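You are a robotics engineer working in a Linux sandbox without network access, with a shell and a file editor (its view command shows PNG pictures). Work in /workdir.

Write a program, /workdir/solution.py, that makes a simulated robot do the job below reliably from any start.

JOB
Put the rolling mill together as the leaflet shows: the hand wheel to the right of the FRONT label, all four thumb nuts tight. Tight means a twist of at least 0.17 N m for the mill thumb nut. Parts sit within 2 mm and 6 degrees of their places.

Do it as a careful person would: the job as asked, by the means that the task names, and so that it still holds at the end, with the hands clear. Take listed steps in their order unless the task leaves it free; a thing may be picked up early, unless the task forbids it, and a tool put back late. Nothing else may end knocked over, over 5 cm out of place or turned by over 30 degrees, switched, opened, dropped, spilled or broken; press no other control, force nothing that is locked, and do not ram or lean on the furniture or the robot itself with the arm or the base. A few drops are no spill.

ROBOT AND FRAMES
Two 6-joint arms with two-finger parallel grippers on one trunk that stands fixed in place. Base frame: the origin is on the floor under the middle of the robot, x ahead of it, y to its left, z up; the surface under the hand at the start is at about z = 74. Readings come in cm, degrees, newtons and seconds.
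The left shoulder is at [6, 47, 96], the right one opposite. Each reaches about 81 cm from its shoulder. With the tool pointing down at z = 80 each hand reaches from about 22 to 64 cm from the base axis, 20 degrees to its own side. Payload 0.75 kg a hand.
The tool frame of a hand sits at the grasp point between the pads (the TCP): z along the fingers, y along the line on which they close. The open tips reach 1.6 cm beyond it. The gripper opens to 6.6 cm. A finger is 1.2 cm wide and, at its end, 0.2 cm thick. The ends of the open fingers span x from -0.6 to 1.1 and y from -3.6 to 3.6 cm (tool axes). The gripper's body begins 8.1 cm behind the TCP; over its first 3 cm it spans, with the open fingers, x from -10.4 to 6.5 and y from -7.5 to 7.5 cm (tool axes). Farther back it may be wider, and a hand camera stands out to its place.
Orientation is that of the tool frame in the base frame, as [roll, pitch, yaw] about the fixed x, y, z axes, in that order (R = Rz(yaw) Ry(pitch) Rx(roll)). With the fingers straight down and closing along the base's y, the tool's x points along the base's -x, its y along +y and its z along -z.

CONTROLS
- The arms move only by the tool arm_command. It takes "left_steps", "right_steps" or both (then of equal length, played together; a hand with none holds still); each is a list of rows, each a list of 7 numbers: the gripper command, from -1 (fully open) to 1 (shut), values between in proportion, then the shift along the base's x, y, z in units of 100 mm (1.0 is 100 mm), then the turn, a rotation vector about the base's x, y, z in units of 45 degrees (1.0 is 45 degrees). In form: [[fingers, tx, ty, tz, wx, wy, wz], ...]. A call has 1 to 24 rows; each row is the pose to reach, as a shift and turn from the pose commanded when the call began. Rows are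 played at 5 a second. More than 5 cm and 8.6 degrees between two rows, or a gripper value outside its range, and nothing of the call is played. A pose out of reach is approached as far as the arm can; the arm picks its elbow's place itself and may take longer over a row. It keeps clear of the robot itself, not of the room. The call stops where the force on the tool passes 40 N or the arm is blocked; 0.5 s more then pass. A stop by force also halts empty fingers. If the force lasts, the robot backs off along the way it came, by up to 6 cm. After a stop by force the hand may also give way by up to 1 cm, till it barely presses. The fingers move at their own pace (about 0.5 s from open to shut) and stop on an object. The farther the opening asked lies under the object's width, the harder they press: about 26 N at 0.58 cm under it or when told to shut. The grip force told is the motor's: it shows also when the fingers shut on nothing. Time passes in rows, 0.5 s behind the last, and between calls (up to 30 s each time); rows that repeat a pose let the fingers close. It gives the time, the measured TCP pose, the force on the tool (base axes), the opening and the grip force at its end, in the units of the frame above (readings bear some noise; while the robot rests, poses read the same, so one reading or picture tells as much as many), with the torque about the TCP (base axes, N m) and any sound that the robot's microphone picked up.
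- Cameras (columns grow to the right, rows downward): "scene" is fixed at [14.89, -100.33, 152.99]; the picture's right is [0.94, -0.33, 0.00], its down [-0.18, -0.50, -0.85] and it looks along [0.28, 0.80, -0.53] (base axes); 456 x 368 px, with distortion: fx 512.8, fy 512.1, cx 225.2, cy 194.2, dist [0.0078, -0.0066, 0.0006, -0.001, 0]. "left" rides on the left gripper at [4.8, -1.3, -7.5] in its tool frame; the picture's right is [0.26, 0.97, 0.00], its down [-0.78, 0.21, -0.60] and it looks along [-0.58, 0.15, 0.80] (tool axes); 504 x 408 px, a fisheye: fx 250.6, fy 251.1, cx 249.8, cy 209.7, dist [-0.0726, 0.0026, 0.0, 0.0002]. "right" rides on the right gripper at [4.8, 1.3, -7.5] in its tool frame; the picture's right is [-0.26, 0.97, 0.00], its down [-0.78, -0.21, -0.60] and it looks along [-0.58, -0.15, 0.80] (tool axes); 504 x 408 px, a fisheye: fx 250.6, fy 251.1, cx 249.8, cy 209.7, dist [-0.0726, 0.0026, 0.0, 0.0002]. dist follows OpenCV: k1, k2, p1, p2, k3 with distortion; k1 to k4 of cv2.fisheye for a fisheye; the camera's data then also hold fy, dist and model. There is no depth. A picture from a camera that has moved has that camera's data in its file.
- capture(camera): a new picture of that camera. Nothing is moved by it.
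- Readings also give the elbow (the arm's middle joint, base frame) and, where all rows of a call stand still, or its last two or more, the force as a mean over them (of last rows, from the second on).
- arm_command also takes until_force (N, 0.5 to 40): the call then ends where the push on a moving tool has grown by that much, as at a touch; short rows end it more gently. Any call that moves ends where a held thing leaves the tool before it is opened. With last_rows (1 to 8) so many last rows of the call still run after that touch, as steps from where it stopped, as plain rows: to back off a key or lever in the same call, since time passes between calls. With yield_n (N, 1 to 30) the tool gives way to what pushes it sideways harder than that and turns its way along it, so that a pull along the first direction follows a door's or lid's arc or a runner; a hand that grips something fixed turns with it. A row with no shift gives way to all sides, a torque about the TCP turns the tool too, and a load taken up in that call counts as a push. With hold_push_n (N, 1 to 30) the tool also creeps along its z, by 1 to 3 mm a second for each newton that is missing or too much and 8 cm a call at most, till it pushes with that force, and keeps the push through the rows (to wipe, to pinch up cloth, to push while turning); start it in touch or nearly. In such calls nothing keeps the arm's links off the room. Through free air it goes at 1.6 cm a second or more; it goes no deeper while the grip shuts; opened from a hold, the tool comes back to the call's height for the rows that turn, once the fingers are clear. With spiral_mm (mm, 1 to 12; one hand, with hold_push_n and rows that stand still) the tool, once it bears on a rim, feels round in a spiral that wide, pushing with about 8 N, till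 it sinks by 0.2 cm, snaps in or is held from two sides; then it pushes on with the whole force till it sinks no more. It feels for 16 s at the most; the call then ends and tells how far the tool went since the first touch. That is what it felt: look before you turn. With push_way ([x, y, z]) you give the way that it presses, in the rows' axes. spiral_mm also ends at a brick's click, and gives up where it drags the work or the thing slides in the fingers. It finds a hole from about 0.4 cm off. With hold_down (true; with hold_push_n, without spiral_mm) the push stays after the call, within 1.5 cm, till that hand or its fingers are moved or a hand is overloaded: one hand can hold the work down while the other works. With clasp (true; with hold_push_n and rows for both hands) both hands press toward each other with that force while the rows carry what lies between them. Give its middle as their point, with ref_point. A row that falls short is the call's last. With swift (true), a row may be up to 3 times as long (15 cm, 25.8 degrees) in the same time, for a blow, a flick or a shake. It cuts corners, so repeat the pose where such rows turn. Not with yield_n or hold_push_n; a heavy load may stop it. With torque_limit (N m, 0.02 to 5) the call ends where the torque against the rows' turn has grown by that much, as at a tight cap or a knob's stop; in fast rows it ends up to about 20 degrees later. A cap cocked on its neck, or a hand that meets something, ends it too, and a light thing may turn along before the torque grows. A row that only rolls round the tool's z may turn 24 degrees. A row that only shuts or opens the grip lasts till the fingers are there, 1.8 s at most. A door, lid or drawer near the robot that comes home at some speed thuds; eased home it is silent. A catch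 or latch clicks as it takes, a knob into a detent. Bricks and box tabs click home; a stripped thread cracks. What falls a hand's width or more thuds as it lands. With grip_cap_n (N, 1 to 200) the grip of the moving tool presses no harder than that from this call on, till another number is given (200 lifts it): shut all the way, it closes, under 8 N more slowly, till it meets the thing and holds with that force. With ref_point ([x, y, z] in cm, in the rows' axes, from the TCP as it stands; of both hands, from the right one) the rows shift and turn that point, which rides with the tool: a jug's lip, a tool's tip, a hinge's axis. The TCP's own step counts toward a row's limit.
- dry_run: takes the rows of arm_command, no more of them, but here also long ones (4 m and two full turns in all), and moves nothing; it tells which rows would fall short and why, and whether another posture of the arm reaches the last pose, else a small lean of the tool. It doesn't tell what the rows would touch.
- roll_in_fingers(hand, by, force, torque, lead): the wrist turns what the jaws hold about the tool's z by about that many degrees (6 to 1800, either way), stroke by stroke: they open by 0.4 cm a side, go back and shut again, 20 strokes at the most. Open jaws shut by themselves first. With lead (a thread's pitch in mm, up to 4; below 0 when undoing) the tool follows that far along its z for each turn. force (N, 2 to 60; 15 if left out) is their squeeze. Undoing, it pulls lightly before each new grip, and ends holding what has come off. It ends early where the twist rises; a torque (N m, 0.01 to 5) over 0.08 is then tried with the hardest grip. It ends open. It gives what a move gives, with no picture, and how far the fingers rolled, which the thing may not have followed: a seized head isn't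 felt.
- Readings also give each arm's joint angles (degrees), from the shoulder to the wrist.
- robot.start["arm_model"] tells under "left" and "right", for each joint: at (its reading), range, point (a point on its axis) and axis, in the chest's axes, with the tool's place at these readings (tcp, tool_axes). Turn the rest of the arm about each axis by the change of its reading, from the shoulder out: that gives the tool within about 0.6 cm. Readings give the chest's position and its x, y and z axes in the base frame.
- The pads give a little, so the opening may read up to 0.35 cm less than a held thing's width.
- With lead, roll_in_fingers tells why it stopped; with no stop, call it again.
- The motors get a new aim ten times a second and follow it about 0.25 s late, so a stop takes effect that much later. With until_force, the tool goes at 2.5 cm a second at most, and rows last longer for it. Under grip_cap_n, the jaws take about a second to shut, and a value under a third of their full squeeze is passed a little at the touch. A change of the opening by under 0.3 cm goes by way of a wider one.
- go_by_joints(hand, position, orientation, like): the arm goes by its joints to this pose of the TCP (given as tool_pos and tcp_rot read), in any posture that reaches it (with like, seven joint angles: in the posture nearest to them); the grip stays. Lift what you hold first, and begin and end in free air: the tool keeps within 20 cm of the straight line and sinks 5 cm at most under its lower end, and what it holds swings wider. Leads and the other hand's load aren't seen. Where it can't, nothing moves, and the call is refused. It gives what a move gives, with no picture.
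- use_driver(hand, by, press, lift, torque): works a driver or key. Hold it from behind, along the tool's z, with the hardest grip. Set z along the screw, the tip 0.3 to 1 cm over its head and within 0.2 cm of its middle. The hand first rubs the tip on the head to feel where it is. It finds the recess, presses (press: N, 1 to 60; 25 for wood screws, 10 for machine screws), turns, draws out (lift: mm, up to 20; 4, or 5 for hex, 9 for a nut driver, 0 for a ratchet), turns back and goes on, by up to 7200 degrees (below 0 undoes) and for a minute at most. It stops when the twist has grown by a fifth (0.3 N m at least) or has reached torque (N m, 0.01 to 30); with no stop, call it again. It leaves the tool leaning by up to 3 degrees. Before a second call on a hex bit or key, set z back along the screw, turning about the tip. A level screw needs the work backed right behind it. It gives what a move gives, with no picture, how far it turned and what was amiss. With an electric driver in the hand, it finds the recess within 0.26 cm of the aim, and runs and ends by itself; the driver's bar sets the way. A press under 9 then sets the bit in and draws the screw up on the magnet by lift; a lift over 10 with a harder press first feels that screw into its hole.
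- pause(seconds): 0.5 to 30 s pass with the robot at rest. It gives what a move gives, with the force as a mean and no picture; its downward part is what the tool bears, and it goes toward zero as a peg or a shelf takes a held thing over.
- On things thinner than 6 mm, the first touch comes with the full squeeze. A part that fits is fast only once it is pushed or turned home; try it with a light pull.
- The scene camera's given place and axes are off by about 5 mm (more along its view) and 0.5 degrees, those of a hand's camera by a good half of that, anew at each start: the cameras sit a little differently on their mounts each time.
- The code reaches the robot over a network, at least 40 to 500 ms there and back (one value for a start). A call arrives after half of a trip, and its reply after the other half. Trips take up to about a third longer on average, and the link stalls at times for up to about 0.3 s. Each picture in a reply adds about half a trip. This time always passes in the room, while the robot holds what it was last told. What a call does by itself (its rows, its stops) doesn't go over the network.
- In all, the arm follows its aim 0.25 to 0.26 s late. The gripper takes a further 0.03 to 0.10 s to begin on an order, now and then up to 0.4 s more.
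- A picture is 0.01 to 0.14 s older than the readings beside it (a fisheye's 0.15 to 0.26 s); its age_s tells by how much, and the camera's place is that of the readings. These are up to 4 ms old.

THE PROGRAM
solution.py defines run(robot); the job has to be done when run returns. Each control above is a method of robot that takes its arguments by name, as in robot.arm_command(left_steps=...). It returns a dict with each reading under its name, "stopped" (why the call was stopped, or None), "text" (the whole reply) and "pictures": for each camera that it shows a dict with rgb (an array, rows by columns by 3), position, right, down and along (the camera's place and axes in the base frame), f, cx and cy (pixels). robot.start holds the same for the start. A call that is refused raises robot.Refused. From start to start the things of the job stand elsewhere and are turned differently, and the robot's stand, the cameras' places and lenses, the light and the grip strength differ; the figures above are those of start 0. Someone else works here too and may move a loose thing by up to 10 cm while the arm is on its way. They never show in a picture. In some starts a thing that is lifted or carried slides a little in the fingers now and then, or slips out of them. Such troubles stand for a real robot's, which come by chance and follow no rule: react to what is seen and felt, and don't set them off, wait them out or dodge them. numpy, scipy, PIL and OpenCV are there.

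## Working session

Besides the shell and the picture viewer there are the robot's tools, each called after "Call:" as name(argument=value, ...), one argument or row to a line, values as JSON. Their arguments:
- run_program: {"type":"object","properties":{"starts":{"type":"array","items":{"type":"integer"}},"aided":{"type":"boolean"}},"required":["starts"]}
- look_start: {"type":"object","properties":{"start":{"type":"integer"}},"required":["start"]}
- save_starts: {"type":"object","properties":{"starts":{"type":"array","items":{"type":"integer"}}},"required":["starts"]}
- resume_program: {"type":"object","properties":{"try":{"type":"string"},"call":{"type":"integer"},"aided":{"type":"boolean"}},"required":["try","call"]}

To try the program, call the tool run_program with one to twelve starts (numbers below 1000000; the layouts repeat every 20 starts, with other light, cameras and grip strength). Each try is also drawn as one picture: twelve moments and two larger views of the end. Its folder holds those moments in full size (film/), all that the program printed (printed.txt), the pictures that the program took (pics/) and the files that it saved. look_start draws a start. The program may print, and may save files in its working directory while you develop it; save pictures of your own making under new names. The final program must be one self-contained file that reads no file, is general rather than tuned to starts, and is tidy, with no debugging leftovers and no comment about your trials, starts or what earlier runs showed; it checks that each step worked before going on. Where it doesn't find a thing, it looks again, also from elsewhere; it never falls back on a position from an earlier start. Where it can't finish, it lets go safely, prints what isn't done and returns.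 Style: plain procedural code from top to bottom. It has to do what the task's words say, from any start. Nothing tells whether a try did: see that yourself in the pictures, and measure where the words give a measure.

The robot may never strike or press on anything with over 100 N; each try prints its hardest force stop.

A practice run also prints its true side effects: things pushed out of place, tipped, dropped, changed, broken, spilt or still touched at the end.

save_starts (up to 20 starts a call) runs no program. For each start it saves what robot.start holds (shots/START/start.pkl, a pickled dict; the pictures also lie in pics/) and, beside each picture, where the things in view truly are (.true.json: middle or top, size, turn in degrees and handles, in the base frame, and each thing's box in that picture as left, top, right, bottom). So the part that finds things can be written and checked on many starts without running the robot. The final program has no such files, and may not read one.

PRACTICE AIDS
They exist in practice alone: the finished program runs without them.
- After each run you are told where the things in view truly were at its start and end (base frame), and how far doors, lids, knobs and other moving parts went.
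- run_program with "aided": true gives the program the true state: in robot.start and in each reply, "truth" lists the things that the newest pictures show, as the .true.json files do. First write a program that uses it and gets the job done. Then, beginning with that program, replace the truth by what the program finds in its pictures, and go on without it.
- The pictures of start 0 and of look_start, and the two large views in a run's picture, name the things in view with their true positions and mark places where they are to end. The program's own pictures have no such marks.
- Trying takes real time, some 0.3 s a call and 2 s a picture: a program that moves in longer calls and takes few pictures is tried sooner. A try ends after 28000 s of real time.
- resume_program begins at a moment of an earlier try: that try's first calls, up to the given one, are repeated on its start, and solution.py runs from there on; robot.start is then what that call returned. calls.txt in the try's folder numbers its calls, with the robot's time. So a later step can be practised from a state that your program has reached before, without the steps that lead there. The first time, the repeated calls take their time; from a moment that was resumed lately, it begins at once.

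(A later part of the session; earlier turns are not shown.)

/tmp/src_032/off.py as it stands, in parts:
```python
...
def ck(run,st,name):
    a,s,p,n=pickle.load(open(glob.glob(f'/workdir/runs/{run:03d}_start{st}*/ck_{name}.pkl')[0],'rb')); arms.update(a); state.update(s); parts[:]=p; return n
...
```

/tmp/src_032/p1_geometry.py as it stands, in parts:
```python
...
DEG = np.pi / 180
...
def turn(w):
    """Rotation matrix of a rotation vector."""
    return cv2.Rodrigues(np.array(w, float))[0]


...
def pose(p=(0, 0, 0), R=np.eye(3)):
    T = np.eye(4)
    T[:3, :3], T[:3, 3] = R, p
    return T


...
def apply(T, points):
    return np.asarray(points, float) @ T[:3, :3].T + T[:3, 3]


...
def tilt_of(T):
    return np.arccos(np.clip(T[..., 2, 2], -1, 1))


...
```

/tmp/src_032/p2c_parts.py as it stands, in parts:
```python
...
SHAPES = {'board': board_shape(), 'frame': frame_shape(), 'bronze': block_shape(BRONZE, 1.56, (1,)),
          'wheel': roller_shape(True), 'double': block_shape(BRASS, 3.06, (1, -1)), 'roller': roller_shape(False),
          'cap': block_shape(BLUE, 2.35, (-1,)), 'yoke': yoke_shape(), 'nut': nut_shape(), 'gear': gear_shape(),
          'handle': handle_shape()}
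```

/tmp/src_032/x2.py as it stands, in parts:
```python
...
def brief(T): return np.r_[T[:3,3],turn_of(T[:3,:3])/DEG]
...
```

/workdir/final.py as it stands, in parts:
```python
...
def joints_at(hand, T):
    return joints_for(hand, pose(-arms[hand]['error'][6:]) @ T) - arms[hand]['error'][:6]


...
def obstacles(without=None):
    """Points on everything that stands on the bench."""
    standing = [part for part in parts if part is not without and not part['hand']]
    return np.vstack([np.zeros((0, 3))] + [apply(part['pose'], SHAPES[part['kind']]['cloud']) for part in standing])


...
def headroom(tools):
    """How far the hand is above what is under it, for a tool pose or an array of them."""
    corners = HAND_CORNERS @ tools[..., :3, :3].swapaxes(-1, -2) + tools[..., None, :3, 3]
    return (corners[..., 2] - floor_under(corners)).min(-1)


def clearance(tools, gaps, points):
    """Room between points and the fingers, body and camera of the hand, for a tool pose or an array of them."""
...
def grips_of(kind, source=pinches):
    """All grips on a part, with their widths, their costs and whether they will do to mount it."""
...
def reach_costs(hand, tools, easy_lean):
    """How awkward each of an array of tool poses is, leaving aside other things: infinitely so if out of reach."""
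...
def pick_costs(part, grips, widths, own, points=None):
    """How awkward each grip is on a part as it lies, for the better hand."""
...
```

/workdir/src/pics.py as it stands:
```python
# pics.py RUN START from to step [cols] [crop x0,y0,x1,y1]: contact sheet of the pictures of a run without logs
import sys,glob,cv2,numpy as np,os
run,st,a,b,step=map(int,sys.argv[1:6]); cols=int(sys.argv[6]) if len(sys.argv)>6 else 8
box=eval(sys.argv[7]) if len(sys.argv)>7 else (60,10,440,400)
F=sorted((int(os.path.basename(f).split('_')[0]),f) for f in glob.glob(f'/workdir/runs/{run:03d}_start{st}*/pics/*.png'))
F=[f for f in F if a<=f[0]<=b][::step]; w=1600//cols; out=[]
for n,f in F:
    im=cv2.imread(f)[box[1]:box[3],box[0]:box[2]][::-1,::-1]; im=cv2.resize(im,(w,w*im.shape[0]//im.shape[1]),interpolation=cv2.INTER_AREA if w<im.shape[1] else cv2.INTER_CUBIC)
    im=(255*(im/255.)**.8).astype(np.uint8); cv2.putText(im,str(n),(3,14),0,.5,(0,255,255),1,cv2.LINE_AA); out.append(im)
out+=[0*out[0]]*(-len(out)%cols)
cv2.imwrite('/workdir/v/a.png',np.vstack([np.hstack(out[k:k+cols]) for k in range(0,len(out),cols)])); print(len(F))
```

Call:
run_program(
  starts=[202,228,229,230,231,232,233,235],
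)

```text
start 202: the program ran to its end; ended at 555 s after 252 calls; force stops 0; side effects: mill frame was pushed out of place; picture: runs/045_start202/film.png
truly, at the start (base frame, cm): bronze bearing block middle [46.0, 42.3, 74.8], turned 164.0 degrees; bronze bearing block middle [72.9, 22.9, 75.3], turned -169.0 degrees; hand wheel roller middle [60.4, 28.1, 77.9], turned -90.0 degrees; double bearing block middle [37.9, 28.6, 75.5], turned 3.0 degrees; double bearing block middle [37.7, -0.3, 75.5], turned -104.0 degrees; plain roller middle [67.7, 29.0, 77.9], turned -90.0 degrees; blue bearing cap middle [62.1, 42.7, 75.2], turned -52.0 degrees; blue bearing cap middle [49.5, -0.9, 76.0], turned -74.0 degrees; mill yoke middle [65.8, -21.4, 76.5], turned -34.0 degrees; adjusting gear middle [38.3, -16.8, 75.5], turned 85.0 degrees; adjusting gear middle [45.1, -26.9, 75.0], turned -20.0 degrees; gap handle middle [53.8, -15.6, 77.2], turned -93.0 degrees; mill thumb nut middle [44.6, 15.3, 75.5], turned -113.0 degrees; mill thumb nut middle [45.0, 8.2, 75.5], turned -90.0 degrees; mill thumb nut middle [45.0, 2.4, 75.5], turned -90.0 degrees; mill thumb nut middle [43.7, -5.8, 75.5], turned 110.0 degrees
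truly, at the end (base frame, cm): bronze bearing block middle [46.0, 42.3, 74.8], turned 164.0 degrees; bronze bearing block middle [74.7, 21.4, 74.8], turned -164.0 degrees; hand wheel roller middle [60.3, 28.1, 77.9], turned -90.0 degrees; double bearing block middle [37.9, 28.6, 75.5], turned 3.0 degrees; double bearing block middle [37.7, -0.3, 75.5], turned -104.0 degrees; plain roller middle [67.6, 29.0, 77.9], turned -90.0 degrees; blue bearing cap middle [62.1, 42.7, 75.2], turned -52.0 degrees; blue bearing cap middle [48.7, -3.2, 76.0], turned 30.0 degrees; mill yoke middle [65.8, -21.4, 76.5], turned -34.0 degrees; adjusting gear middle [38.2, -16.8, 75.5], turned 85.0 degrees; adjusting gear middle [45.1, -26.9, 75.0], turned -20.0 degrees; gap handle middle [53.7, -15.6, 77.2], turned -93.0 degrees; mill thumb nut middle [49.6, 32.3, 75.5], turned -87.0 degrees; mill thumb nut middle [52.7, 26.5, 75.5], turned -28.0 degrees; mill thumb nut middle [45.2, 28.0, 75.5], turned -61.0 degrees; mill thumb nut middle [43.6, -5.8, 75.5], turned 110.0 degrees
Trying again, because the bronze was missed.
Trying again, because the bronze cannot be gripped as it seems to lie.
Trying again, because the bronze cannot be gripped as it seems to lie.
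Trying again, because the bronze cannot be gripped as it seems to lie.
Trying again, because the bronze cannot be gripped as it seems to lie.
Trying again, because the bronze cannot be gripped as it seems to lie.
Trying again, because the bronze cannot be gripped as it seems to lie.
Trying again, because the bronze cannot be gripped as it seems to lie.
Trying again, because the bronze cannot be gripped as it seems to lie.
Not done: mounting a bronze, mounting a bronze, mounting a wheel, mounting a double, mounting a double, mounting a roller, mounting a cap, mounting a cap, mounting a yoke, mounting a nut, mounting a nut, mounting a nut, mounting a nut, tightening a nut, tightening a nut, tightening a nut, tightening a nut, mounting a gear, mounting a gear, mounting the handle, putting the mill back.

start 228: the program ran to its end; ended at 1751 s after 1059 calls; force stops 0; side effects: none; picture: runs/045_start228/film.png
truly, at the start (base frame, cm): bronze bearing block middle [35.6, 17.9, 75.6], turned 146.0 degrees; bronze bearing block middle [44.5, 29.4, 75.6], turned 85.0 degrees; hand wheel roller middle [55.4, 23.1, 77.9], turned -90.0 degrees; double bearing block middle [39.7, 42.5, 75.5], turned -163.0 degrees; double bearing block middle [57.0, 34.7, 75.9], turned -180.0 degrees; plain roller middle [62.7, 24.0, 77.9], turned -90.0 degrees; blue bearing cap middle [38.5, -13.6, 76.0], turned -111.0 degrees; blue bearing cap middle [47.2, 40.3, 75.2], turned 1.0 degrees; mill yoke middle [61.1, -13.6, 77.1], turned 133.0 degrees; adjusting gear middle [43.2, -25.3, 75.8], turned -113.0 degrees; adjusting gear middle [54.5, -31.4, 75.0], turned 156.0 degrees; gap handle middle [32.8, 0.9, 76.4], turned 118.0 degrees; mill thumb nut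 middle [40.0, 9.0, 75.5], turned -90.0 degrees; mill thumb nut middle [40.0, 3.2, 75.5], turned -90.0 degrees; mill thumb nut middle [40.0, -2.6, 75.5], turned -90.0 degrees; mill thumb nut middle [40.0, -8.4, 75.5], turned -90.0 degrees
truly, at the end (base frame, cm): hand wheel roller middle [52.4, 1.5, 79.7], turned -102.0 degrees; double bearing block middle [51.8, -1.6, 81.3], turned -101.0 degrees; plain roller middle [52.6, 2.6, 82.8], turned -101.0 degrees; blue bearing cap middle [51.8, -1.6, 84.1], turned 79.0 degrees; mill yoke middle [52.6, 2.5, 86.7], turned 79.0 degrees; adjusting gear middle [51.8, -1.5, 87.4], turned -159.0 degrees; adjusting gear middle [53.4, 6.7, 87.4], turned -67.0 degrees; gap handle middle [52.6, 2.6, 88.8], turned 79.0 degrees; mill thumb nut middle [49.2, 7.4, 86.9], turned -121.0 degrees; mill thumb nut middle [57.6, 5.8, 86.9], turned 33.0 degrees; mill thumb nut middle [56.0, -2.5, 86.9], turned -152.0 degrees; mill thumb nut middle [47.6, -0.8, 86.9], turned -116.0 degrees
Trying again, because the nut is not where it was.
The mill is assembled.

start 229: the program ran to its end; ended at 1714 s after 1055 calls; force stops 0; side effects: none; picture: runs/045_start229/film.png
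truly, at the start (base frame, cm): bronze bearing block middle [64.1, 11.7, 75.6], turned -34.0 degrees; bronze bearing block middle [55.8, 34.3, 75.2], turned -74.0 degrees; hand wheel roller middle [55.4, 23.1, 77.9], turned -90.0 degrees; double bearing block middle [68.8, 20.4, 75.9], turned 96.0 degrees; double bearing block middle [41.2, 10.4, 76.3], turned 174.0 degrees; plain roller middle [62.7, 24.0, 77.9], turned -90.0 degrees; blue bearing cap middle [57.4, 41.4, 75.2], turned 176.0 degrees; blue bearing cap middle [37.9, 40.7, 75.2], turned 134.0 degrees; mill yoke middle [59.5, -17.0, 77.1], turned -90.0 degrees; adjusting gear middle [54.2, -32.0, 75.0], turned -108.0 degrees; adjusting gear middle [48.1, -18.5, 75.8], turned 10.0 degrees; gap handle middle [35.2, -21.6, 77.2], turned 56.0 degrees; mill thumb nut middle [41.3, 15.5, 75.5], turned 165.0 degrees; mill thumb nut middle [40.0, 3.2, 75.5], turned -90.0 degrees; mill thumb nut middle [40.0, -2.6, 75.5], turned -90.0 degrees; mill thumb nut middle [41.7, -8.6, 75.5], turned 159.0 degrees
truly, at the end (base frame, cm): hand wheel roller middle [52.6, 1.8, 79.7], turned -100.0 degrees; double bearing block middle [52.1, -1.5, 81.3], turned -100.0 degrees; blue bearing cap middle [52.1, -1.4, 84.1], turned 80.0 degrees; mill yoke middle [52.8, 2.8, 86.7], turned -100.0 degrees; adjusting gear middle [53.5, 6.9, 87.4], turned -156.0 degrees; adjusting gear middle [52.1, -1.4, 87.4], turned -44.0 degrees; gap handle middle [52.8, 2.8, 88.8], turned -102.0 degrees; mill thumb nut middle [57.8, 6.1, 86.9], turned 149.0 degrees; mill thumb nut middle [49.3, 7.5, 86.9], turned -98.0 degrees; mill thumb nut middle [56.3, -2.2, 86.9], turned -162.0 degrees; mill thumb nut middle [47.9, -0.7, 86.9],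 turned 132.0 degrees
Trying again, because the wheel slipped from the fingers.
The mill is assembled.

start 230: the program ran to its end; ended at 1629 s after 965 calls; force stops 0; side effects: none; picture: runs/045_start230/film.png
truly, at the start (base frame, cm): bronze bearing block middle [59.7, 34.3, 75.3], turned 161.0 degrees; bronze bearing block middle [36.2, 26.7, 75.6], turned 4.0 degrees; hand wheel roller middle [55.4, 23.1, 77.9], turned -90.0 degrees; double bearing block middle [48.9, 33.7, 76.0], turned 32.0 degrees; double bearing block middle [31.5, 15.3, 75.2], turned 171.0 degrees; plain roller middle [62.7, 24.0, 77.9], turned -90.0 degrees; blue bearing cap middle [46.3, 39.9, 75.2], turned -174.0 degrees; blue bearing cap middle [44.0, -8.5, 76.0], turned -15.0 degrees; mill yoke middle [55.3, -12.9, 77.0], turned 97.0 degrees; adjusting gear middle [33.2, -8.8, 75.5], turned 166.0 degrees; adjusting gear middle [52.8, -28.4, 75.5], turned 94.0 degrees; gap handle middle [35.8, -21.8, 77.2], turned -178.0 degrees; mill thumb nut middle [39.7, 12.1, 75.5], turned -6.0 degrees; mill thumb nut middle [40.4, 4.9, 75.5], turned -9.0 degrees; mill thumb nut middle [40.0, -2.6, 75.5], turned -90.0 degrees; mill thumb nut middle [40.0, -8.4, 75.5], turned -90.0 degrees
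truly, at the end (base frame, cm): hand wheel roller middle [52.7, 1.8, 79.7], turned -99.0 degrees; double bearing block middle [53.6, 6.9, 81.3], turned 81.0 degrees; double bearing block middle [52.2, -1.4, 81.3], turned 81.0 degrees; plain roller middle [52.8, 2.7, 82.8], turned -99.0 degrees; blue bearing cap middle [52.2, -1.4, 84.1], turned -99.0 degrees; mill yoke middle [52.9, 2.8, 86.7], turned 81.0 degrees; adjusting gear middle [52.2, -1.3, 87.4], turned -155.0 degrees; adjusting gear middle [53.5, 6.9, 87.4], turned -110.0 degrees; gap handle middle [52.9, 2.8, 88.8], turned 81.0 degrees; mill thumb nut middle [49.3, 7.5, 86.9], turned -20.0 degrees; mill thumb nut middle [48.0, -0.8, 86.9], turned -31.0 degrees; mill thumb nut middle [57.8, 6.2, 86.9], turned -132.0 degrees; mill thumb nut middle [56.5, -2.1, 86.9], turned -110.0 degrees
The mill is assembled.

start 231: the program ran to its end; ended at 1835 s after 1115 calls; force stops 0; side effects: none; picture: runs/045_start231/film.png
truly, at the start (base frame, cm): bronze bearing block middle [29.1, 19.7, 75.4], turned 162.0 degrees; bronze bearing block middle [34.6, 17.0, 75.6], turned -23.0 degrees; hand wheel roller middle [50.4, 23.1, 77.9], turned -90.0 degrees; double bearing block middle [28.0, 4.3, 75.5], turned -156.0 degrees; double bearing block middle [59.2, 6.9, 76.3], turned -16.0 degrees; plain roller middle [57.7, 24.0, 77.9], turned -90.0 degrees; blue bearing cap middle [50.5, 34.8, 75.6], turned 121.0 degrees; blue bearing cap middle [35.3, 27.5, 76.0], turned -141.0 degrees; mill yoke middle [48.9, -28.2, 76.3], turned 105.0 degrees; adjusting gear middle [61.3, -15.6, 75.8], turned 88.0 degrees; adjusting gear middle [27.6, -15.4, 75.4], turned -123.0 degrees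; gap handle middle [60.0, -24.4, 77.2], turned -66.0 degrees; mill thumb nut middle [36.4, 11.5, 75.5], turned 53.0 degrees; mill thumb nut middle [35.0, 3.2, 75.5], turned -90.0 degrees; mill thumb nut middle [36.2, -3.4, 75.5], turned -75.0 degrees; mill thumb nut middle [36.0, -11.8, 75.5], turned 167.0 degrees
truly, at the end (base frame, cm): hand wheel roller middle [47.2, 2.1, 79.7], turned -99.0 degrees; double bearing block middle [46.7, -1.1, 81.3], turned -99.0 degrees; plain roller middle [47.4, 3.1, 82.8], turned -99.0 degrees; blue bearing cap middle [46.7, -1.1, 84.1], turned -99.0 degrees; mill yoke middle [47.4, 3.1, 86.7], turned -98.0 degrees; adjusting gear middle [48.0, 7.3, 87.4], turned 138.0 degrees; adjusting gear middle [46.8, -1.0, 87.4], turned 92.0 degrees; gap handle middle [47.4, 3.2, 88.8], turned 81.0 degrees; mill thumb nut middle [43.7, 7.9, 86.9], turned 46.0 degrees; mill thumb nut middle [52.2, 6.6, 86.9], turned -114.0 degrees; mill thumb nut middle [51.0, -1.7, 86.9], turned -41.0 degrees; mill thumb nut middle [42.5, -0.5, 86.9], turned 153.0 degrees; purple cloth middle [67.7, -42.3, 74.0], its own corners [[54.9, -29.3, 74.1], [54.5, -54.2, 74.1], [79.7, -54.9, 74.1], [80.1, -29.9, 74.2]], 100% lying open
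The mill is assembled.

start 232: the program ran to its end; ended at 1626 s after 1008 calls; force stops 0; side effects: none; picture: runs/045_start232/film.png
truly, at the start (base frame, cm): bronze bearing block middle [28.5, 24.8, 75.3], turned 62.0 degrees; bronze bearing block middle [63.2, 20.6, 75.3], turned 30.0 degrees; hand wheel roller middle [50.4, 28.1, 77.9], turned -90.0 degrees; double bearing block middle [37.2, 43.9, 75.5], turned -123.0 degrees; double bearing block middle [41.9, 30.9, 76.3], turned 13.0 degrees; plain roller middle [57.7, 29.0, 77.9], turned -90.0 degrees; blue bearing cap middle [29.5, -7.8, 75.7], turned 81.0 degrees; blue bearing cap middle [68.8, 33.1, 75.2], turned -49.0 degrees; mill yoke middle [55.6, -22.2, 76.4], turned 22.0 degrees; adjusting gear middle [46.9, -10.8, 75.8], turned -100.0 degrees; adjusting gear middle [27.9, 9.3, 75.4], turned -103.0 degrees; gap handle middle [36.3, -9.9, 77.2], turned 107.0 degrees; mill thumb nut middle [36.7, 20.2, 75.5], turned -85.0 degrees; mill thumb nut middle [36.8, 9.8, 75.5], turned -55.0 degrees; mill thumb nut middle [35.0, 2.4, 75.5], turned -90.0 degrees; mill thumb nut middle [35.0, -3.4, 75.5], turned -90.0 degrees
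truly, at the end (base frame, cm): hand wheel roller middle [48.4, 7.0, 79.7], turned -92.0 degrees; double bearing block middle [48.3, 3.6, 81.3], turned 88.0 degrees; plain roller middle [48.5, 7.8, 82.8], turned -93.0 degrees; blue bearing cap middle [48.3, 3.7, 84.1], turned 88.0 degrees; mill yoke middle [48.3, 7.9, 86.7], turned 88.0 degrees; adjusting gear middle [48.5, 12.1, 87.4], turned 9.0 degrees; adjusting gear middle [48.1, 3.7, 87.4], turned -104.0 degrees; gap handle middle [48.3, 7.9, 88.8], turned 88.0 degrees; mill thumb nut middle [44.0, 3.9, 86.9], turned 17.0 degrees; mill thumb nut middle [44.3, 12.2, 86.9], turned -15.0 degrees; mill thumb nut middle [52.9, 11.9, 86.9], turned -152.0 degrees; mill thumb nut middle [52.6, 3.5, 86.9], turned -144.0 degrees
Trying again, because the gear does not sit right.
The mill is assembled.

start 233: the program ran to its end; ended at 2155 s after 1292 calls; force stops 0; side effects: none; picture: runs/045_start233/film.png
truly, at the start (base frame, cm): bronze bearing block middle [44.7, 36.7, 74.8], turned -65.0 degrees; bronze bearing block middle [35.7, 32.5, 75.6], turned 33.0 degrees; hand wheel roller middle [55.4, 23.1, 77.9], turned -90.0 degrees; double bearing block middle [33.1, 4.0, 75.9], turned -32.0 degrees; double bearing block middle [55.2, 34.3, 76.0], turned 47.0 degrees; plain roller middle [62.7, 24.0, 77.9], turned -90.0 degrees; blue bearing cap middle [37.2, 14.1, 76.0], turned -102.0 degrees; blue bearing cap middle [44.6, -5.1, 76.0], turned -151.0 degrees; mill yoke middle [62.0, -13.4, 77.1], turned -37.0 degrees; adjusting gear middle [43.0, -28.5, 75.5], turned 91.0 degrees; adjusting gear middle [51.2, -28.9, 75.5], turned -125.0 degrees; gap handle middle [33.1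, -18.3, 76.8], turned 179.0 degrees; mill thumb nut middle [40.0, 9.0, 75.5], turned -90.0 degrees; mill thumb nut middle [42.0, 4.7, 75.5], turned 30.0 degrees; mill thumb nut middle [40.0, -2.6, 75.5], turned -90.0 degrees; mill thumb nut middle [40.0, -8.4, 75.5], turned -90.0 degrees
truly, at the end (base frame, cm): hand wheel roller middle [51.7, 1.9, 79.7], turned -99.0 degrees; double bearing block middle [51.2, -1.3, 81.3], turned 81.0 degrees; plain roller middle [51.9, 2.9, 82.8], turned -99.0 degrees; blue bearing cap middle [51.2, -1.2, 84.1], turned -99.0 degrees; mill yoke middle [51.9, 2.9, 86.7], turned -99.0 degrees; adjusting gear middle [51.2, -1.2, 87.4], turned -154.0 degrees; adjusting gear middle [52.5, 7.1, 87.4], turned 25.0 degrees; gap handle middle [51.8, 3.0, 88.8], turned 81.0 degrees; mill thumb nut middle [56.8, 6.3, 86.9], turned -103.0 degrees; mill thumb nut middle [48.3, 7.7, 86.9], turned 85.0 degrees; mill thumb nut middle [47.0, -0.6, 86.9], turned -118.0 degrees; mill thumb nut middle [55.5, -2.0, 86.9], turned -119.0 degrees
Trying again, because the nut is not where it was.
Trying again, because the yoke slipped from the fingers.
Trying again, because the gear slipped from the fingers.
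Trying again, because the gear does not sit right.
The mill is assembled.

start 235: the program ran to its end; ended at 1983 s after 1049 calls; force stops 0; side effects: none; picture: runs/045_start235/film.png
truly, at the start (base frame, cm): bronze bearing block middle [41.4, 34.5, 75.3], turned -22.0 degrees; bronze bearing block middle [71.4, 25.2, 74.8], turned 160.0 degrees; hand wheel roller middle [55.4, 23.1, 77.9], turned -90.0 degrees; double bearing block middle [32.0, 28.2, 75.5], turned 27.0 degrees; double bearing block middle [47.5, 17.3, 76.3], turned 24.0 degrees; plain roller middle [62.7, 24.0, 77.9], turned -90.0 degrees; blue bearing cap middle [44.3, 10.2, 76.0], turned 157.0 degrees; blue bearing cap middle [68.6, 14.4, 75.6], turned -81.0 degrees; mill yoke middle [60.0, -24.3, 76.7], turned 70.0 degrees; adjusting gear middle [48.7, -9.4, 75.8], turned -23.0 degrees; adjusting gear middle [47.7, -23.1, 75.8], turned -144.0 degrees; gap handle middle [40.0, -19.0, 77.2], turned -90.0 degrees; mill thumb nut middle [40.0, 9.0, 75.5], turned -90.0 degrees; mill thumb nut middle [40.0, 3.2, 75.5], turned -90.0 degrees; mill thumb nut middle [40.0, -2.6, 75.5], turned -90.0 degrees; mill thumb nut middle [40.0, -8.4, 75.5], turned -90.0 degrees
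truly, at the end (base frame, cm): hand wheel roller middle [52.1, 1.7, 79.7], turned -102.0 degrees; double bearing block middle [51.5, -1.5, 81.3], turned 78.0 degrees; plain roller middle [52.3, 2.6, 82.8], turned -102.0 degrees; blue bearing cap middle [51.5, -1.5, 84.1], turned 78.0 degrees; mill yoke middle [52.5, 2.7, 86.7], turned 78.0 degrees; adjusting gear middle [51.6, -1.4, 87.4], turned -66.0 degrees; adjusting gear middle [53.3, 6.8, 87.4], turned 157.0 degrees; gap handle middle [52.4, 2.7, 88.8], turned 78.0 degrees; mill thumb nut middle [49.0, 7.6, 86.9], turned -116.0 degrees; mill thumb nut middle [57.4, 5.8, 86.9], turned -121.0 degrees; mill thumb nut middle [55.7, -2.4, 86.9], turned -174.0 degrees; mill thumb nut middle [47.3, -0.7, 86.9], turned -137.0 degrees
The mill is assembled.
```

```bash
cd /workdir; grep -n -A22 "CHECKPOINT 1 " runs/045_start202/out.txt | cut -c1-190; echo; grep -h -A7 "plan bronze \[ *7[12]" runs/032_start142*/out.txt runs/045_start235/out.txt | cut -c1-190; cd src; python3 pics.py 45 202 195 232 1 6
```

```text
64:[154 235s] CHECKPOINT 1 cpu 27 clock 279.6
65-[154 236s] plan bronze [72.04 24.13 75.21 16.18 15.13 99.24] cost inf left seat lean 19 0 2.45 0
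66-[154 243s] plan bronze [72.04 24.13 75.21 16.18 15.13 99.24] cost 20.6 left [56.43 49.95 74.78  0.    0.   30.  ] lean 32 51 3.906105386709666 12
67-[156 248s]   pick 0.62 [71.85 24.14 75.26 17.89 15.22 98.35] [ 0.05  0.19 -0.01  1.06 -1.22 -0.57]
68-[159 250s]   gap 0.0 3.906105386709666
69-[160 250s] TROUBLE the bronze was missed
70-[163 253s] WIDE 1.05 [ 0.    0.45  0.57 -0.06  0.18 -0.59] [18.74 52.09 50.08  3.57 40.25 79.95] [18.3, -6.2, -3.1]
71-[170 269s] find bronze True 0.73 [ 73.73  22.52  74.78  -0.34   0.23 107.02]
72-[170 269s] plan bronze [ 73.73  22.52  74.78  -0.     0.   107.03] cost inf left seat lean 0 0 2.45 0
73-[170 269s] plan bronze [ 73.73  22.52  74.78  -0.     0.   107.03] cost inf left seat lean 0 0 2.45 0
74-[170 269s] TROUBLE the bronze cannot be gripped as it seems to lie
75-[180 287s] find bronze True 0.74 [ 73.75  22.52  74.75  -0.2    0.15 107.04]
76-[180 287s] plan bronze [ 73.75  22.52  74.78  -0.     0.   107.04] cost inf left seat lean 0 0 2.45 0
77-[180 287s] plan bronze [ 73.75  22.52  74.78  -0.     0.   107.04] cost inf left seat lean 0 0 2.45 0
78-[180 287s] TROUBLE the bronze cannot be gripped as it seems to lie
79-[190 306s] find bronze True 0.73 [ 73.74  22.52  74.77  -0.05  -0.07 107.23]
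80-[190 306s] plan bronze [ 73.74  22.52  74.78  -0.    -0.   107.23] cost inf left seat lean 0 0 2.45 0
81-[190 306s] plan bronze [ 73.74  22.52  74.78  -0.    -0.   107.23] cost inf left seat lean 0 0 2.45 0
82-[190 306s] TROUBLE the bronze cannot be gripped as it seems to lie
83-[200 325s] find bronze True 0.69 [ 73.77  22.5   74.79  -0.12   0.13 107.03]
84-[200 325s] plan bronze [ 73.77  22.5   74.78  -0.     0.   107.03] cost inf left seat lean 0 0 2.45 0
85-[200 325s] plan bronze [ 73.77  22.5   74.78  -0.     0.   107.03] cost inf left seat lean 0 0 2.45 0
86-[200 325s] TROUBLE the bronze cannot be gripped as it seems to lie

[191 222s] plan bronze [72.28 24.17 75.2  15.84 16.18 99.59] cost inf left seat lean 20 1 2.45 1
[191 232s] plan bronze [72.28 24.17 75.2  15.84 16.18 99.59] cost 18.1 left [52.04 42.44 74.78  0.    0.   30.  ] lean 37 55 3.737337350772088 9
[193 237s]   pick 0.60 [71.97 24.23 75.27 17.39 15.97 98.06] [ 0.12  0.3  -0.03  0.79 -1.4  -1.21]
[198 242s]   held 0.52 [-0.    0.17  0.15  1.73  1.84 -0.71] 4.0
[202 248s]   down [ 0.12  0.07  0.04  0.02 -0.28 -0.19]
[204 250s] plan bronze [52.1  42.57 74.78  0.    0.   30.  ] cost 1.5 left seat lean 0 1 2.45 3
[206 252s]   pick 0.68 [52.14 42.42 74.8   0.05  0.07 29.29] [-0.04 -0.14  0.02  0.06  0.06 -0.71]
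[214 256s]   held 0.70 [-0.05  0.01 -0.12  0.23  0.75  0.04] 2.41
[216 260s]   held 0.56 [-0.03 -0.    0.02 -0.18 -1.54  0.16] 2.41
--
[190 291s] plan bronze [71.38 25.18 74.78 -0.   -0.   69.45] cost 12.4 left [ 58.72  37.76  74.78   0.     0.   120.  ] lean 30 30 3.0 5
[194 297s]   pick 0.80 [71.31 25.13 74.9  -0.33 -0.28 69.78] [-0.07  0.05  0.12 -0.4  -0.04  0.33]
[199 301s] WIDE 0.85 [-0.03  0.35  0.76  0.41 -0.7  -0.27] [18.88 64.02 40.54 -1.48 45.87 -1.55] [16.0, -6.3, -6.1]
[200 302s]   held 0.68 [ 0.01 -0.   -0.02 -0.    0.08 -0.21] 3.12
[203 306s]   down [-0.15 -0.08  0.16 -0.2   0.24 -0.23]
[205 308s] plan bronze [ 58.86  37.68  74.78   0.     0.   120.  ] cost 1.5 left seat lean 0 0 2.45 3
[207 311s]   pick 0.62 [ 58.98  37.76  74.87  -0.24  -0.69 120.38] [ 0.01 -0.14  0.09 -0.59 -0.11  0.38]
[213 315s]   held 0.70 [ 0.01  0.01 -0.06  0.68 -0.19  0.17] 2.4
13
```

View /workdir/v/a.png

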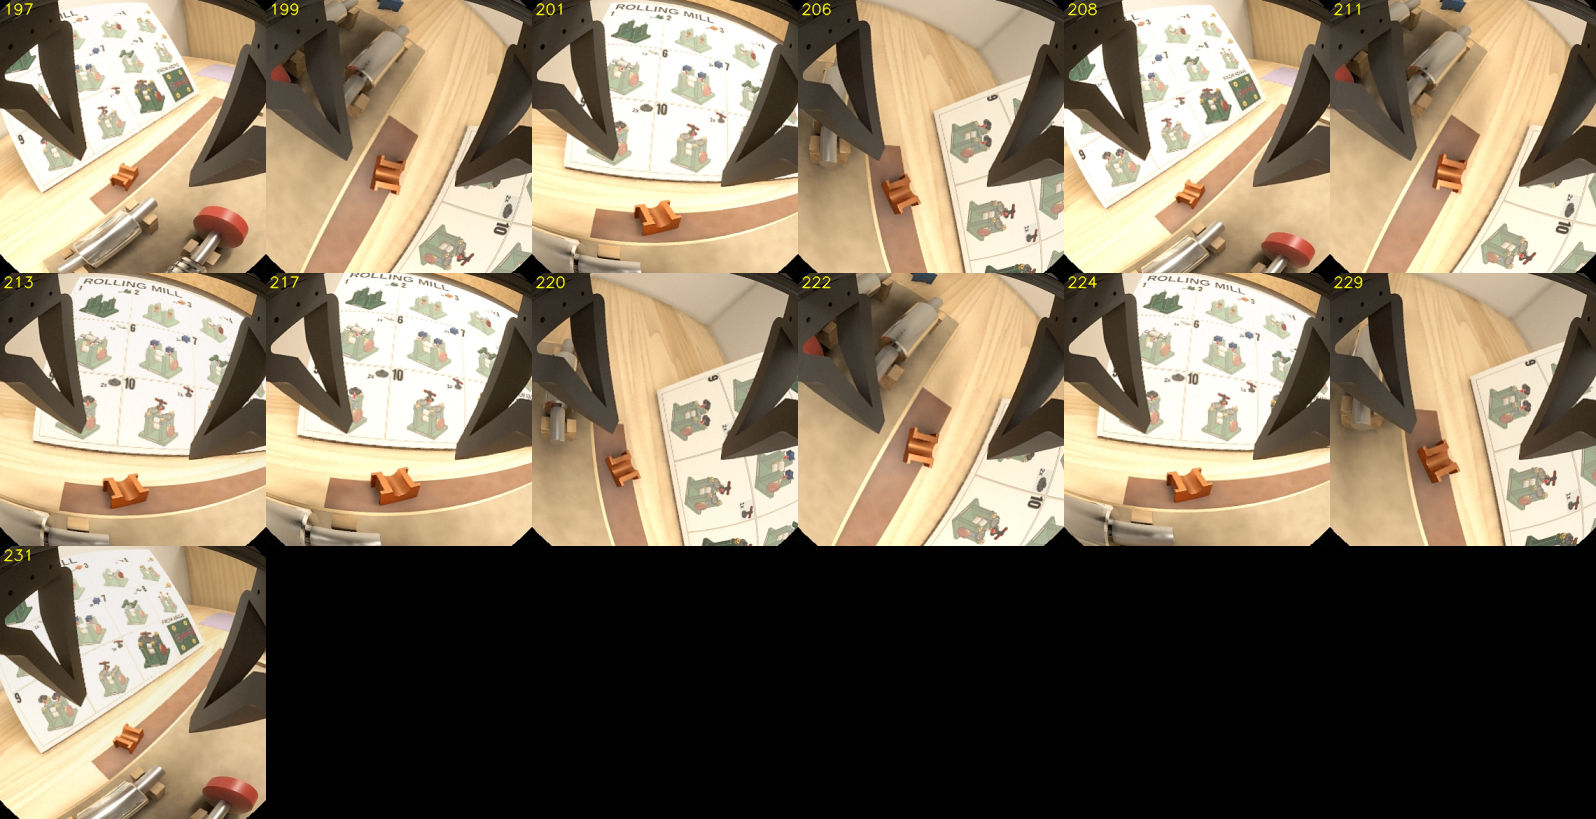

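```bash
cd /workdir/src; sed -n 1,215p p5_motion.py; sed -n 1,56p p6_room.py
```

```text
# ---------------------------------------------------------------- moving the arms
# Joint angles are those of the motors. Poses are true ones, with each arm's own errors taken out.
# A joint comes to rest off its aim by a lag, which depends on the way it last went and is learnt on the go.

TIPS = np.array([0.37, 0.0, 1.4])
OPEN = 6.6
FIRST_LAGS = np.array([[0.3, 1.6, 1.1, 0.1, 0.1, 0.3], [-0.3, 0.2, 0.1, -0.1, 0.0, -0.3]]) * DEG
STIFFNESS = np.array([5000, 20000, 22000, 6000, 3700, 1000])
state = {}
arms = {}
parts = []


class Trouble(Exception):
    """A step did not work."""


def read_pose(hand):
    reading = state['reading']
    return pose(reading[hand + '_tool_pos'], Rotation.from_euler('xyz', reading[hand + '_tcp_rot'], True).as_matrix())


def joints(hand):
    return joints_for(hand, read_pose(hand))


def tool_at(hand, q):
    return pose(arms[hand]['error'][6:]) @ forward(hand, q + arms[hand]['error'][:6])


def joints_at(hand, T):
    return joints_for(hand, pose(-arms[hand]['error'][6:]) @ T) - arms[hand]['error'][:6]


def tool(hand):
    return tool_at(hand, joints(hand))


def gap_of(hand):
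    return state['reading'][hand + '_finger_gap']


def nearer_hand(point):
    return min(SIDE, key=lambda hand: length(point - SHOULDER[hand]))


def within_limits(q, spare=0.0):
    return np.all((q > JOINT_LOW + spare * DEG) & (q < JOINT_HIGH - spare * DEG), -1)


def hanging(hand, position, lean=0.0, spin=0.0):
    """A tool pose that points down, leaning away from the shoulder and spun about itself by so many degrees."""
    outward = turn(Z * heading(position - SHOULDER[hand]))
    return pose(position, outward @ turn(Y * (180 - lean) * DEG) @ turn(Z * spin * DEG))


def play(hand, aims, **options):
    """Sends joint aims, one a row. Tells whether all were played."""
    arm = arms[hand]
    for first in range(0, len(aims), 24):
        start, batch = forward(hand, arm['aim']), np.clip(aims[first:first + 24], AIM_LOW, AIM_HIGH)
        rows = [[1 - 2 * arm['gap'] / OPEN, *(T - start)[:3, 3] / 10, *turn_of(T[:3, :3] @ start[:3, :3].T) / (45 * DEG)]
                for T in (forward(hand, q) for q in batch)]
        state['reading'] = state['robot'].arm_command(**{hand + '_steps': np.array(rows).tolist()}, **options)
        arm['aim'] = batch[-1]
        if state['reading']['stopped'] or 'out of reach' in state['reading']['text']:
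            lose_aim(hand)
        if arm['load'] and gap_of(hand) < 0.55 * arm['load']['width']:
            lose(arm['load'], 'slipped from the fingers')
        if state['reading']['stopped']:
            return False
    return True


def aim_for(hand, q, way=0):
    """The aim at which the joints, each going its way, come to rest at q while the hand exerts its force."""
    back, ahead = arms[hand]['lags']
    return q - 0.5 * (back * (1 - way) + ahead * (1 + way)) + arms[hand]['force'] @ rates_of(hand, q, TIPS)[:3] / STIFFNESS


def lose_aim(hand):
    """Notes that the robot has changed the commanded pose by itself."""
    arms[hand].update(aim=joints(hand), sure=False)


def regain_aim(hand):
    """In free air, commands a known pose again. An elbow that is stretched straight only bends along with the wrist."""
    arm = arms[hand]
    if arm['sure']:
        return
    aims = [np.clip(aim_for(hand, joints(hand)), AIM_LOW, AIM_HIGH)]
    if state['reading'][hand + '_joint angles'][3] < 15:
        waist, shoulder, _, _, _, roll = aims[0] / DEG
        aims = np.array([(waist, shoulder - 15, 18, 0, 55, roll), (waist, shoulder - 15, 40, 0, 112, roll)]) * DEG
    for aim in aims:
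        T = forward(hand, aim)
        try:
            state['reading'] = state['robot'].go_by_joints(
                hand=hand, position=T[:3, 3].tolist(), like=np.insert(aim / DEG, 2, 0).tolist(),
                orientation=Rotation.from_matrix(T[:3, :3]).as_euler('xyz', True).tolist())
        except state['robot'].Refused:
            return
        arm.update(aim=aim, sure=not state['reading']['stopped'])


def rows_between(hand, a, b, pace):
    """Joint aims from a to b that move the tool by at most pace a row, and slowly if the elbow is nearly straight."""
    count, pace = 1, min(pace, max(1.2, (min(a[2], b[2]) / DEG - 15) / 12))
    while True:
        aims = np.linspace(a, b, count + 1)
        poses = [forward(hand, q) for q in aims]
        steps = np.array([step_of(inv(S) @ T) for S, T in zip(poses, poses[1:])])
        excess = max(length(steps[:, :3]).max() / pace, length(steps[:, 3:]).max() / (8.2 * DEG))
        if excess <= 1:
            return list(aims[1:])
        count = int(count * excess) + 1


def follow(hand, path, pace=4.0, free=True, again=True):
    """Moves through joint angles, aiming past each joint's lag. In free air the lags are learnt, and a wide miss is made good."""
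    arm = arms[hand]
    if free:
        regain_aim(hand)
    last, aims = joints(hand), [arm['aim']]
    for q in path:
        way = np.sign(q - last) * (abs(q - last) > 0.02 * DEG)
        aims += rows_between(hand, aims[-1], np.clip(aim_for(hand, q, way), AIM_LOW, AIM_HIGH), pace)
        last = q
    if len(aims) > 4:
        aims = list(uniform_filter1d(np.array([aims[0], *aims, aims[-1]]), 3, axis=0, mode='nearest'))
    while abs(aims[-1] - aims[-2])[:5].max() > 1.0 * DEG:
        aims.insert(-1, 0.4 * aims[-2] + 0.6 * aims[-1])
    done = play(hand, aims[1:])
    if free and not done:
        raise Trouble('the arm was stopped on its way')
    wide = length((forward(hand, last) - read_pose(hand))[:3, 3])  # dev
    if free and wide > 0.7: note('WIDE %.2f' % wide, (joints(hand) - last) / DEG, last / DEG, state['reading'][hand + '_force'])  # dev
    if free and again and length((forward(hand, last) - read_pose(hand))[:3, 3]) > 1.2:
        lose_aim(hand)
        return follow(hand, [last], pace, again=False)
    if free and arm['sure']:
        surprise = np.clip(joints(hand) - last, -0.6 * DEG, 0.6 * DEG)
        lags = arm['lags'] + surprise * (0.45 * abs(way) + 0.15 * np.array([-way, way]))
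        width = FIRST_LAGS[0] - FIRST_LAGS[1]
        middle = np.clip(lags.mean(0), FIRST_LAGS[1] - 1.5 * DEG, FIRST_LAGS[0] + 1.5 * DEG)
        arm['lags'] = middle + np.outer([0.5, -0.5], np.clip(lags[0] - lags[1], 0.5 * width, 1.6 * width))
    return done


def line_of(hand, start, end, spacing=2.0):
    """Joint angles along the straight way between two tool poses."""
    step = step_of(inv(start) @ end)
    count = int(max(length(step[:3]) / spacing, length(step[3:]) / (8 * DEG))) + 1
    return [joints_at(hand, stepped(start, step * k / count)) for k in range(1, count + 1)]


def slide(hand, T, pace=2.5, free=True):
    return follow(hand, line_of(hand, tool(hand), T), pace, free)


def rates_of(hand, q, point):
    """How each joint shifts a point on the tool and turns the tool."""
    elbow, wrist, axes, T = links(hand, q + arms[hand]['error'][:6])
    levers = apply(T, point) - np.array([SHOULDER[hand], SHOULDER[hand], elbow, wrist, wrist, wrist])
    return np.c_[cross_rows(axes, levers), axes].T


def miss_of(hand, q, T, point):
    """The shift of a point on the tool and the turn that are missing to the pose T, and how the joints make them."""
    S = tool_at(hand, q)
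    return np.r_[apply(T, point) - apply(S, point), turn_of(T[:3, :3] @ S[:3, :3].T)], rates_of(hand, q, point)


def trimmed(hand, q, T, point, moving=()):
    """Joint angles nearest to the pose T by the wrist and the given other joints, and what is still missing."""
    miss, rates = miss_of(hand, q, T, point)
    rates = rates * np.isin(np.arange(6), (*moving, 3, 4, 5))
    weights = 1 / np.array([0.02, 0.02, 0.15, DEG, DEG, 0.3 * DEG])
    step = np.linalg.lstsq(np.vstack([rates * weights[:, None], np.eye(6) / (15 * DEG)]),
                           np.r_[miss * weights, np.zeros(6)], rcond=None)[0]
    step = step / max(1, abs(step[:3]).max() / (3 * DEG))
    return q + step, miss - rates @ step


def settle(hand, T, point, across, height, tries=5):
    """Brings a point that rides with the tool to its place at T. The wrist sticks least and does what it can.

    It ends early if the hand bears on something."""
    allowed = np.array([across, across, height, 1.3 * DEG, 1.3 * DEG, 0.8 * DEG])
    for _ in range(tries):
        if np.all(abs(miss_of(hand, joints(hand), T, point)[0]) < allowed) or state['reading'][hand + '_force'][2] > 15:
            return
        for moving in ((), (0,), (1,), (0, 1), (0, 1, 2)):
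            q, rest = trimmed(hand, joints(hand), T, point, moving)
            if np.all(abs(rest) < 0.85 * allowed):
                break
        follow(hand, [q])


def set_gap(hand, gap, **options):
    arms[hand]['gap'] = min(gap, OPEN)
    return play(hand, [arms[hand]['aim']] * 2, **options)


# ---------------------------------------------------------------- keeping clear of things

FINGER = [faces_of(solid).astype(np.float32) for solid in finger_solids(0)[::2]]
HOUSINGS = [box((-2.6, 2.6), (-7.5, 7.5), (-11, -7.6)), box((-3.6, 3.6), (-4, 4), (-22, -8.1)),
            box((-10.4, 0), (-3.2, 3.2), (-14.5, -9.3)), box((2, 6.8), (-3, 3), (-9.5, -7.7))]
HAND_CORNERS = np.vstack([blade[:4] for blade in finger_solids(3.5)[:2]] + HOUSINGS)


def nearest(points, faces):
    """Roughly the least distance from points to convex solids, negative inside."""
    planes = np.vstack(faces).astype(np.float32)
    first = np.cumsum([0] + [len(f) for f in faces[:-1]])
    return np.maximum.reduceat(planes[:, :3] @ points.T.astype(np.float32) + planes[:, 3:], first).min(initial=9.0)


def obstacles(without=None):
    """Points on everything that stands on the bench."""
    standing = [part for part in parts if part is not without and not part['hand']]
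    return np.vstack([np.zeros((0, 3))] + [apply(part['pose'], SHAPES[part['kind']]['cloud']) for part in standing])


def inside_board(points):
    """How far points lie inside the edge of the board, seen from above."""
    flat = apply(inv(state['home']), points)[..., :2]
    return np.minimum(flat - BOARD_SPAN[:, 0], BOARD_SPAN[:, 1] - flat).min(-1)


def floor_under(points):
    """The height of the robot's stand, the board or the table."""
    return np.where(points[..., 0] < STAND_FRONT, STAND, np.where(inside_board(points) > -0.6, BOARD, TABLE))


def headroom(tools):
    """How far the hand is above what is under it, for a tool pose or an array of them."""
    corners = HAND_CORNERS @ tools[..., :3, :3].swapaxes(-1, -2) + tools[..., None, :3, 3]
    return (corners[..., 2] - floor_under(corners)).min(-1)


def clearance(tools, gaps, points):
    """Room between points and the fingers, body and camera of the hand, for a tool pose or an array of them."""
    tools, gaps = np.reshape(tools, (-1, 4, 4)).astype(np.float32), np.reshape(gaps, (-1, 1))
    away, room = length(points - tools[:, :3, 3].mean(0)), np.full(len(tools), 3.0)
    far, local = (tools[:, :3, :3].swapaxes(1, 2) @ (np.float32(chosen).T - tools[:, :3, 3:])
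                  for chosen in (points[(away > 5) & (away < 24)][::2], points[away < 10]))
    for corners in np.float32(HOUSINGS):
        outside = abs(far - corners.mean(0)[:, None]) - np.ptp(corners, axis=0)[:, None] / 2
        room = np.minimum(room, outside.max(1).min(1, initial=3.0))
    local[:, 1] = abs(local[:, 1]) - gaps / 2
    near = np.nonzero((abs(local[:, 0]) < 5) & (abs(local[:, 1] - 1.3) < 3.6) & (abs(local[:, 2] + 3) < 7))
    distances = np.full(local[:, 0].shape, 3.0, np.float32)
    distances[near] = np.minimum(*((f[:, :3] @ local[near[0], :, near[1]].T + f[:, 3:]).max(0) for f in FINGER))
    return np.minimum(room, distances.min(1, initial=3.0))
```

```bash
cd /workdir/src; export OMP_NUM_THREADS=1 OPENBLAS_NUM_THREADS=1; grep -n "JOINT_LOW\b.*=\|AIM_LOW.*=" p1_geometry.py; sed -n '/^def board_shape/,/^SHAPES/p' p2c_parts.py; cat > t48.py <<'E'
from off import *
ck(45,202,1); p=max((p for p in parts if p['kind']=='bronze'),key=lambda p:p['pose'][0,3])
G=grips_of('bronze'); R=grips_of('bronze',rough_pinches); print(len(G[0]),len(R[0]))
print([(q['kind'],brief(q['pose'])[:3]) for q in parts if q['kind'] in ROLLERS])
for T in (pose((71.85,24.14,75.26),turn(np.array([17.89,15.22,98.35])*DEG)),pose((73.73,22.52,74.78),turn(107*DEG*Z))):
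    p['pose']=T
    for gone in ((),('roller',),('wheel',),ROLLERS,ROLLERS+('board',)):
        pts=np.vstack([apply(q['pose'],SHAPES[q['kind']]['cloud']) for q in parts if q is not p and q['kind'] not in gone]); o=[]
        for g in (G,R):
            c=pick_costs(p,*g[:3],pts); k=c.argmin(); U=T@g[0][k]
            o.append('cost %.1f n %d own %.1f w %.2f lean %.0f room %.2f head %.2f elbow %.0f'%(c[k],(c<np.inf).sum(),g[2][k],g[1][k],180-tilt_of(U)/DEG,clearance(U,g[1][k]+PLAY,pts)[0],headroom(U),joints_at('left',U)[2]/DEG) if c[k]<np.inf else 'none')
        print(gone,o)
    for g in (G,R):
        c=reach_costs('left',T@g[0],35); u=np.flatnonzero(c<np.inf); print(len(u),np.sort(clearance(T@g[0][u],g[1][u]+PLAY,obstacles(p)))[-5:] if len(u) else '')
E
python3 t48.py
```

```text
24:JOINT_LOW = np.array([-100, -60, 28, -110, 14, -160]) * DEG
26:AIM_LOW = np.array([-170, -100, 18, -170, 6, -172]) * DEG
def board_shape():
    """The rests for the rollers and the yoke, which stand on the board around the frame's own place."""
    rests = [box((-1.8, 1.8), (3.7 * j, 4.8 * j), (-3.1, 0.2)) + cradle for cradle in CRADLES for j in (1, -1)]
    rests += [box((2.5, 8.5), (y - 0.8, y + 0.8), (0, 1.0)) for y in (-15.7, -24.2)]
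    return shape([plate(oblong(*BOARD_SPAN), TABLE - BOARD, 0, 0.02, ANY, 2.0)], rests)


SHAPES = {'board': board_shape(), 'frame': frame_shape(), 'bronze': block_shape(BRONZE, 1.56, (1,)),
288 68248
[('wheel', array([59.52, 30.12, 77.73])), ('roller', array([66.75, 30.2 , 77.85]))]
() ['none', 'cost 9.8 n 10 own 7.7 w 4.00 lean 32 room 0.83 head 0.03 elbow 40']
('roller',) ['none', 'cost 6.1 n 30 own 4.9 w 3.71 lean 36 room 0.57 head 0.60 elbow 45']
('wheel',) ['none', 'cost 9.1 n 12 own 7.5 w 3.91 lean 37 room 0.67 head 0.20 elbow 46']
('wheel', 'roller') ['none', 'cost 6.0 n 79 own 3.7 w 3.46 lean 35 room 0.61 head 0.01 elbow 41']
('wheel', 'roller', 'board') ['cost 4.2 n 4 own 1.0 w 3.00 lean 50 room 3.00 head 0.00 elbow 49', 'cost 5.1 n 242 own 3.0 w 3.15 lean 39 room 2.75 head 0.24 elbow 42']
4 [-2.39 -1.79 -0.84 -0.8 ]
242 [0.29 0.37 0.49 0.5  0.83]
() ['none', 'none']
('roller',) ['none', 'cost 11.9 n 1 own 6.1 w 3.28 lean 50 room -0.01 head 0.54 elbow 45']
('wheel',) ['none', 'none']
('wheel', 'roller') ['none', 'cost 9.6 n 9 own 5.1 w 3.70 lean 41 room 0.35 head 0.30 elbow 37']
('wheel', 'roller', 'board') ['none', 'cost 8.0 n 57 own 3.7 w 3.46 lean 50 room 3.00 head 0.16 elbow 44']
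0 
57 [-0.57 -0.45 -0.4  -0.34 -0.28]
```

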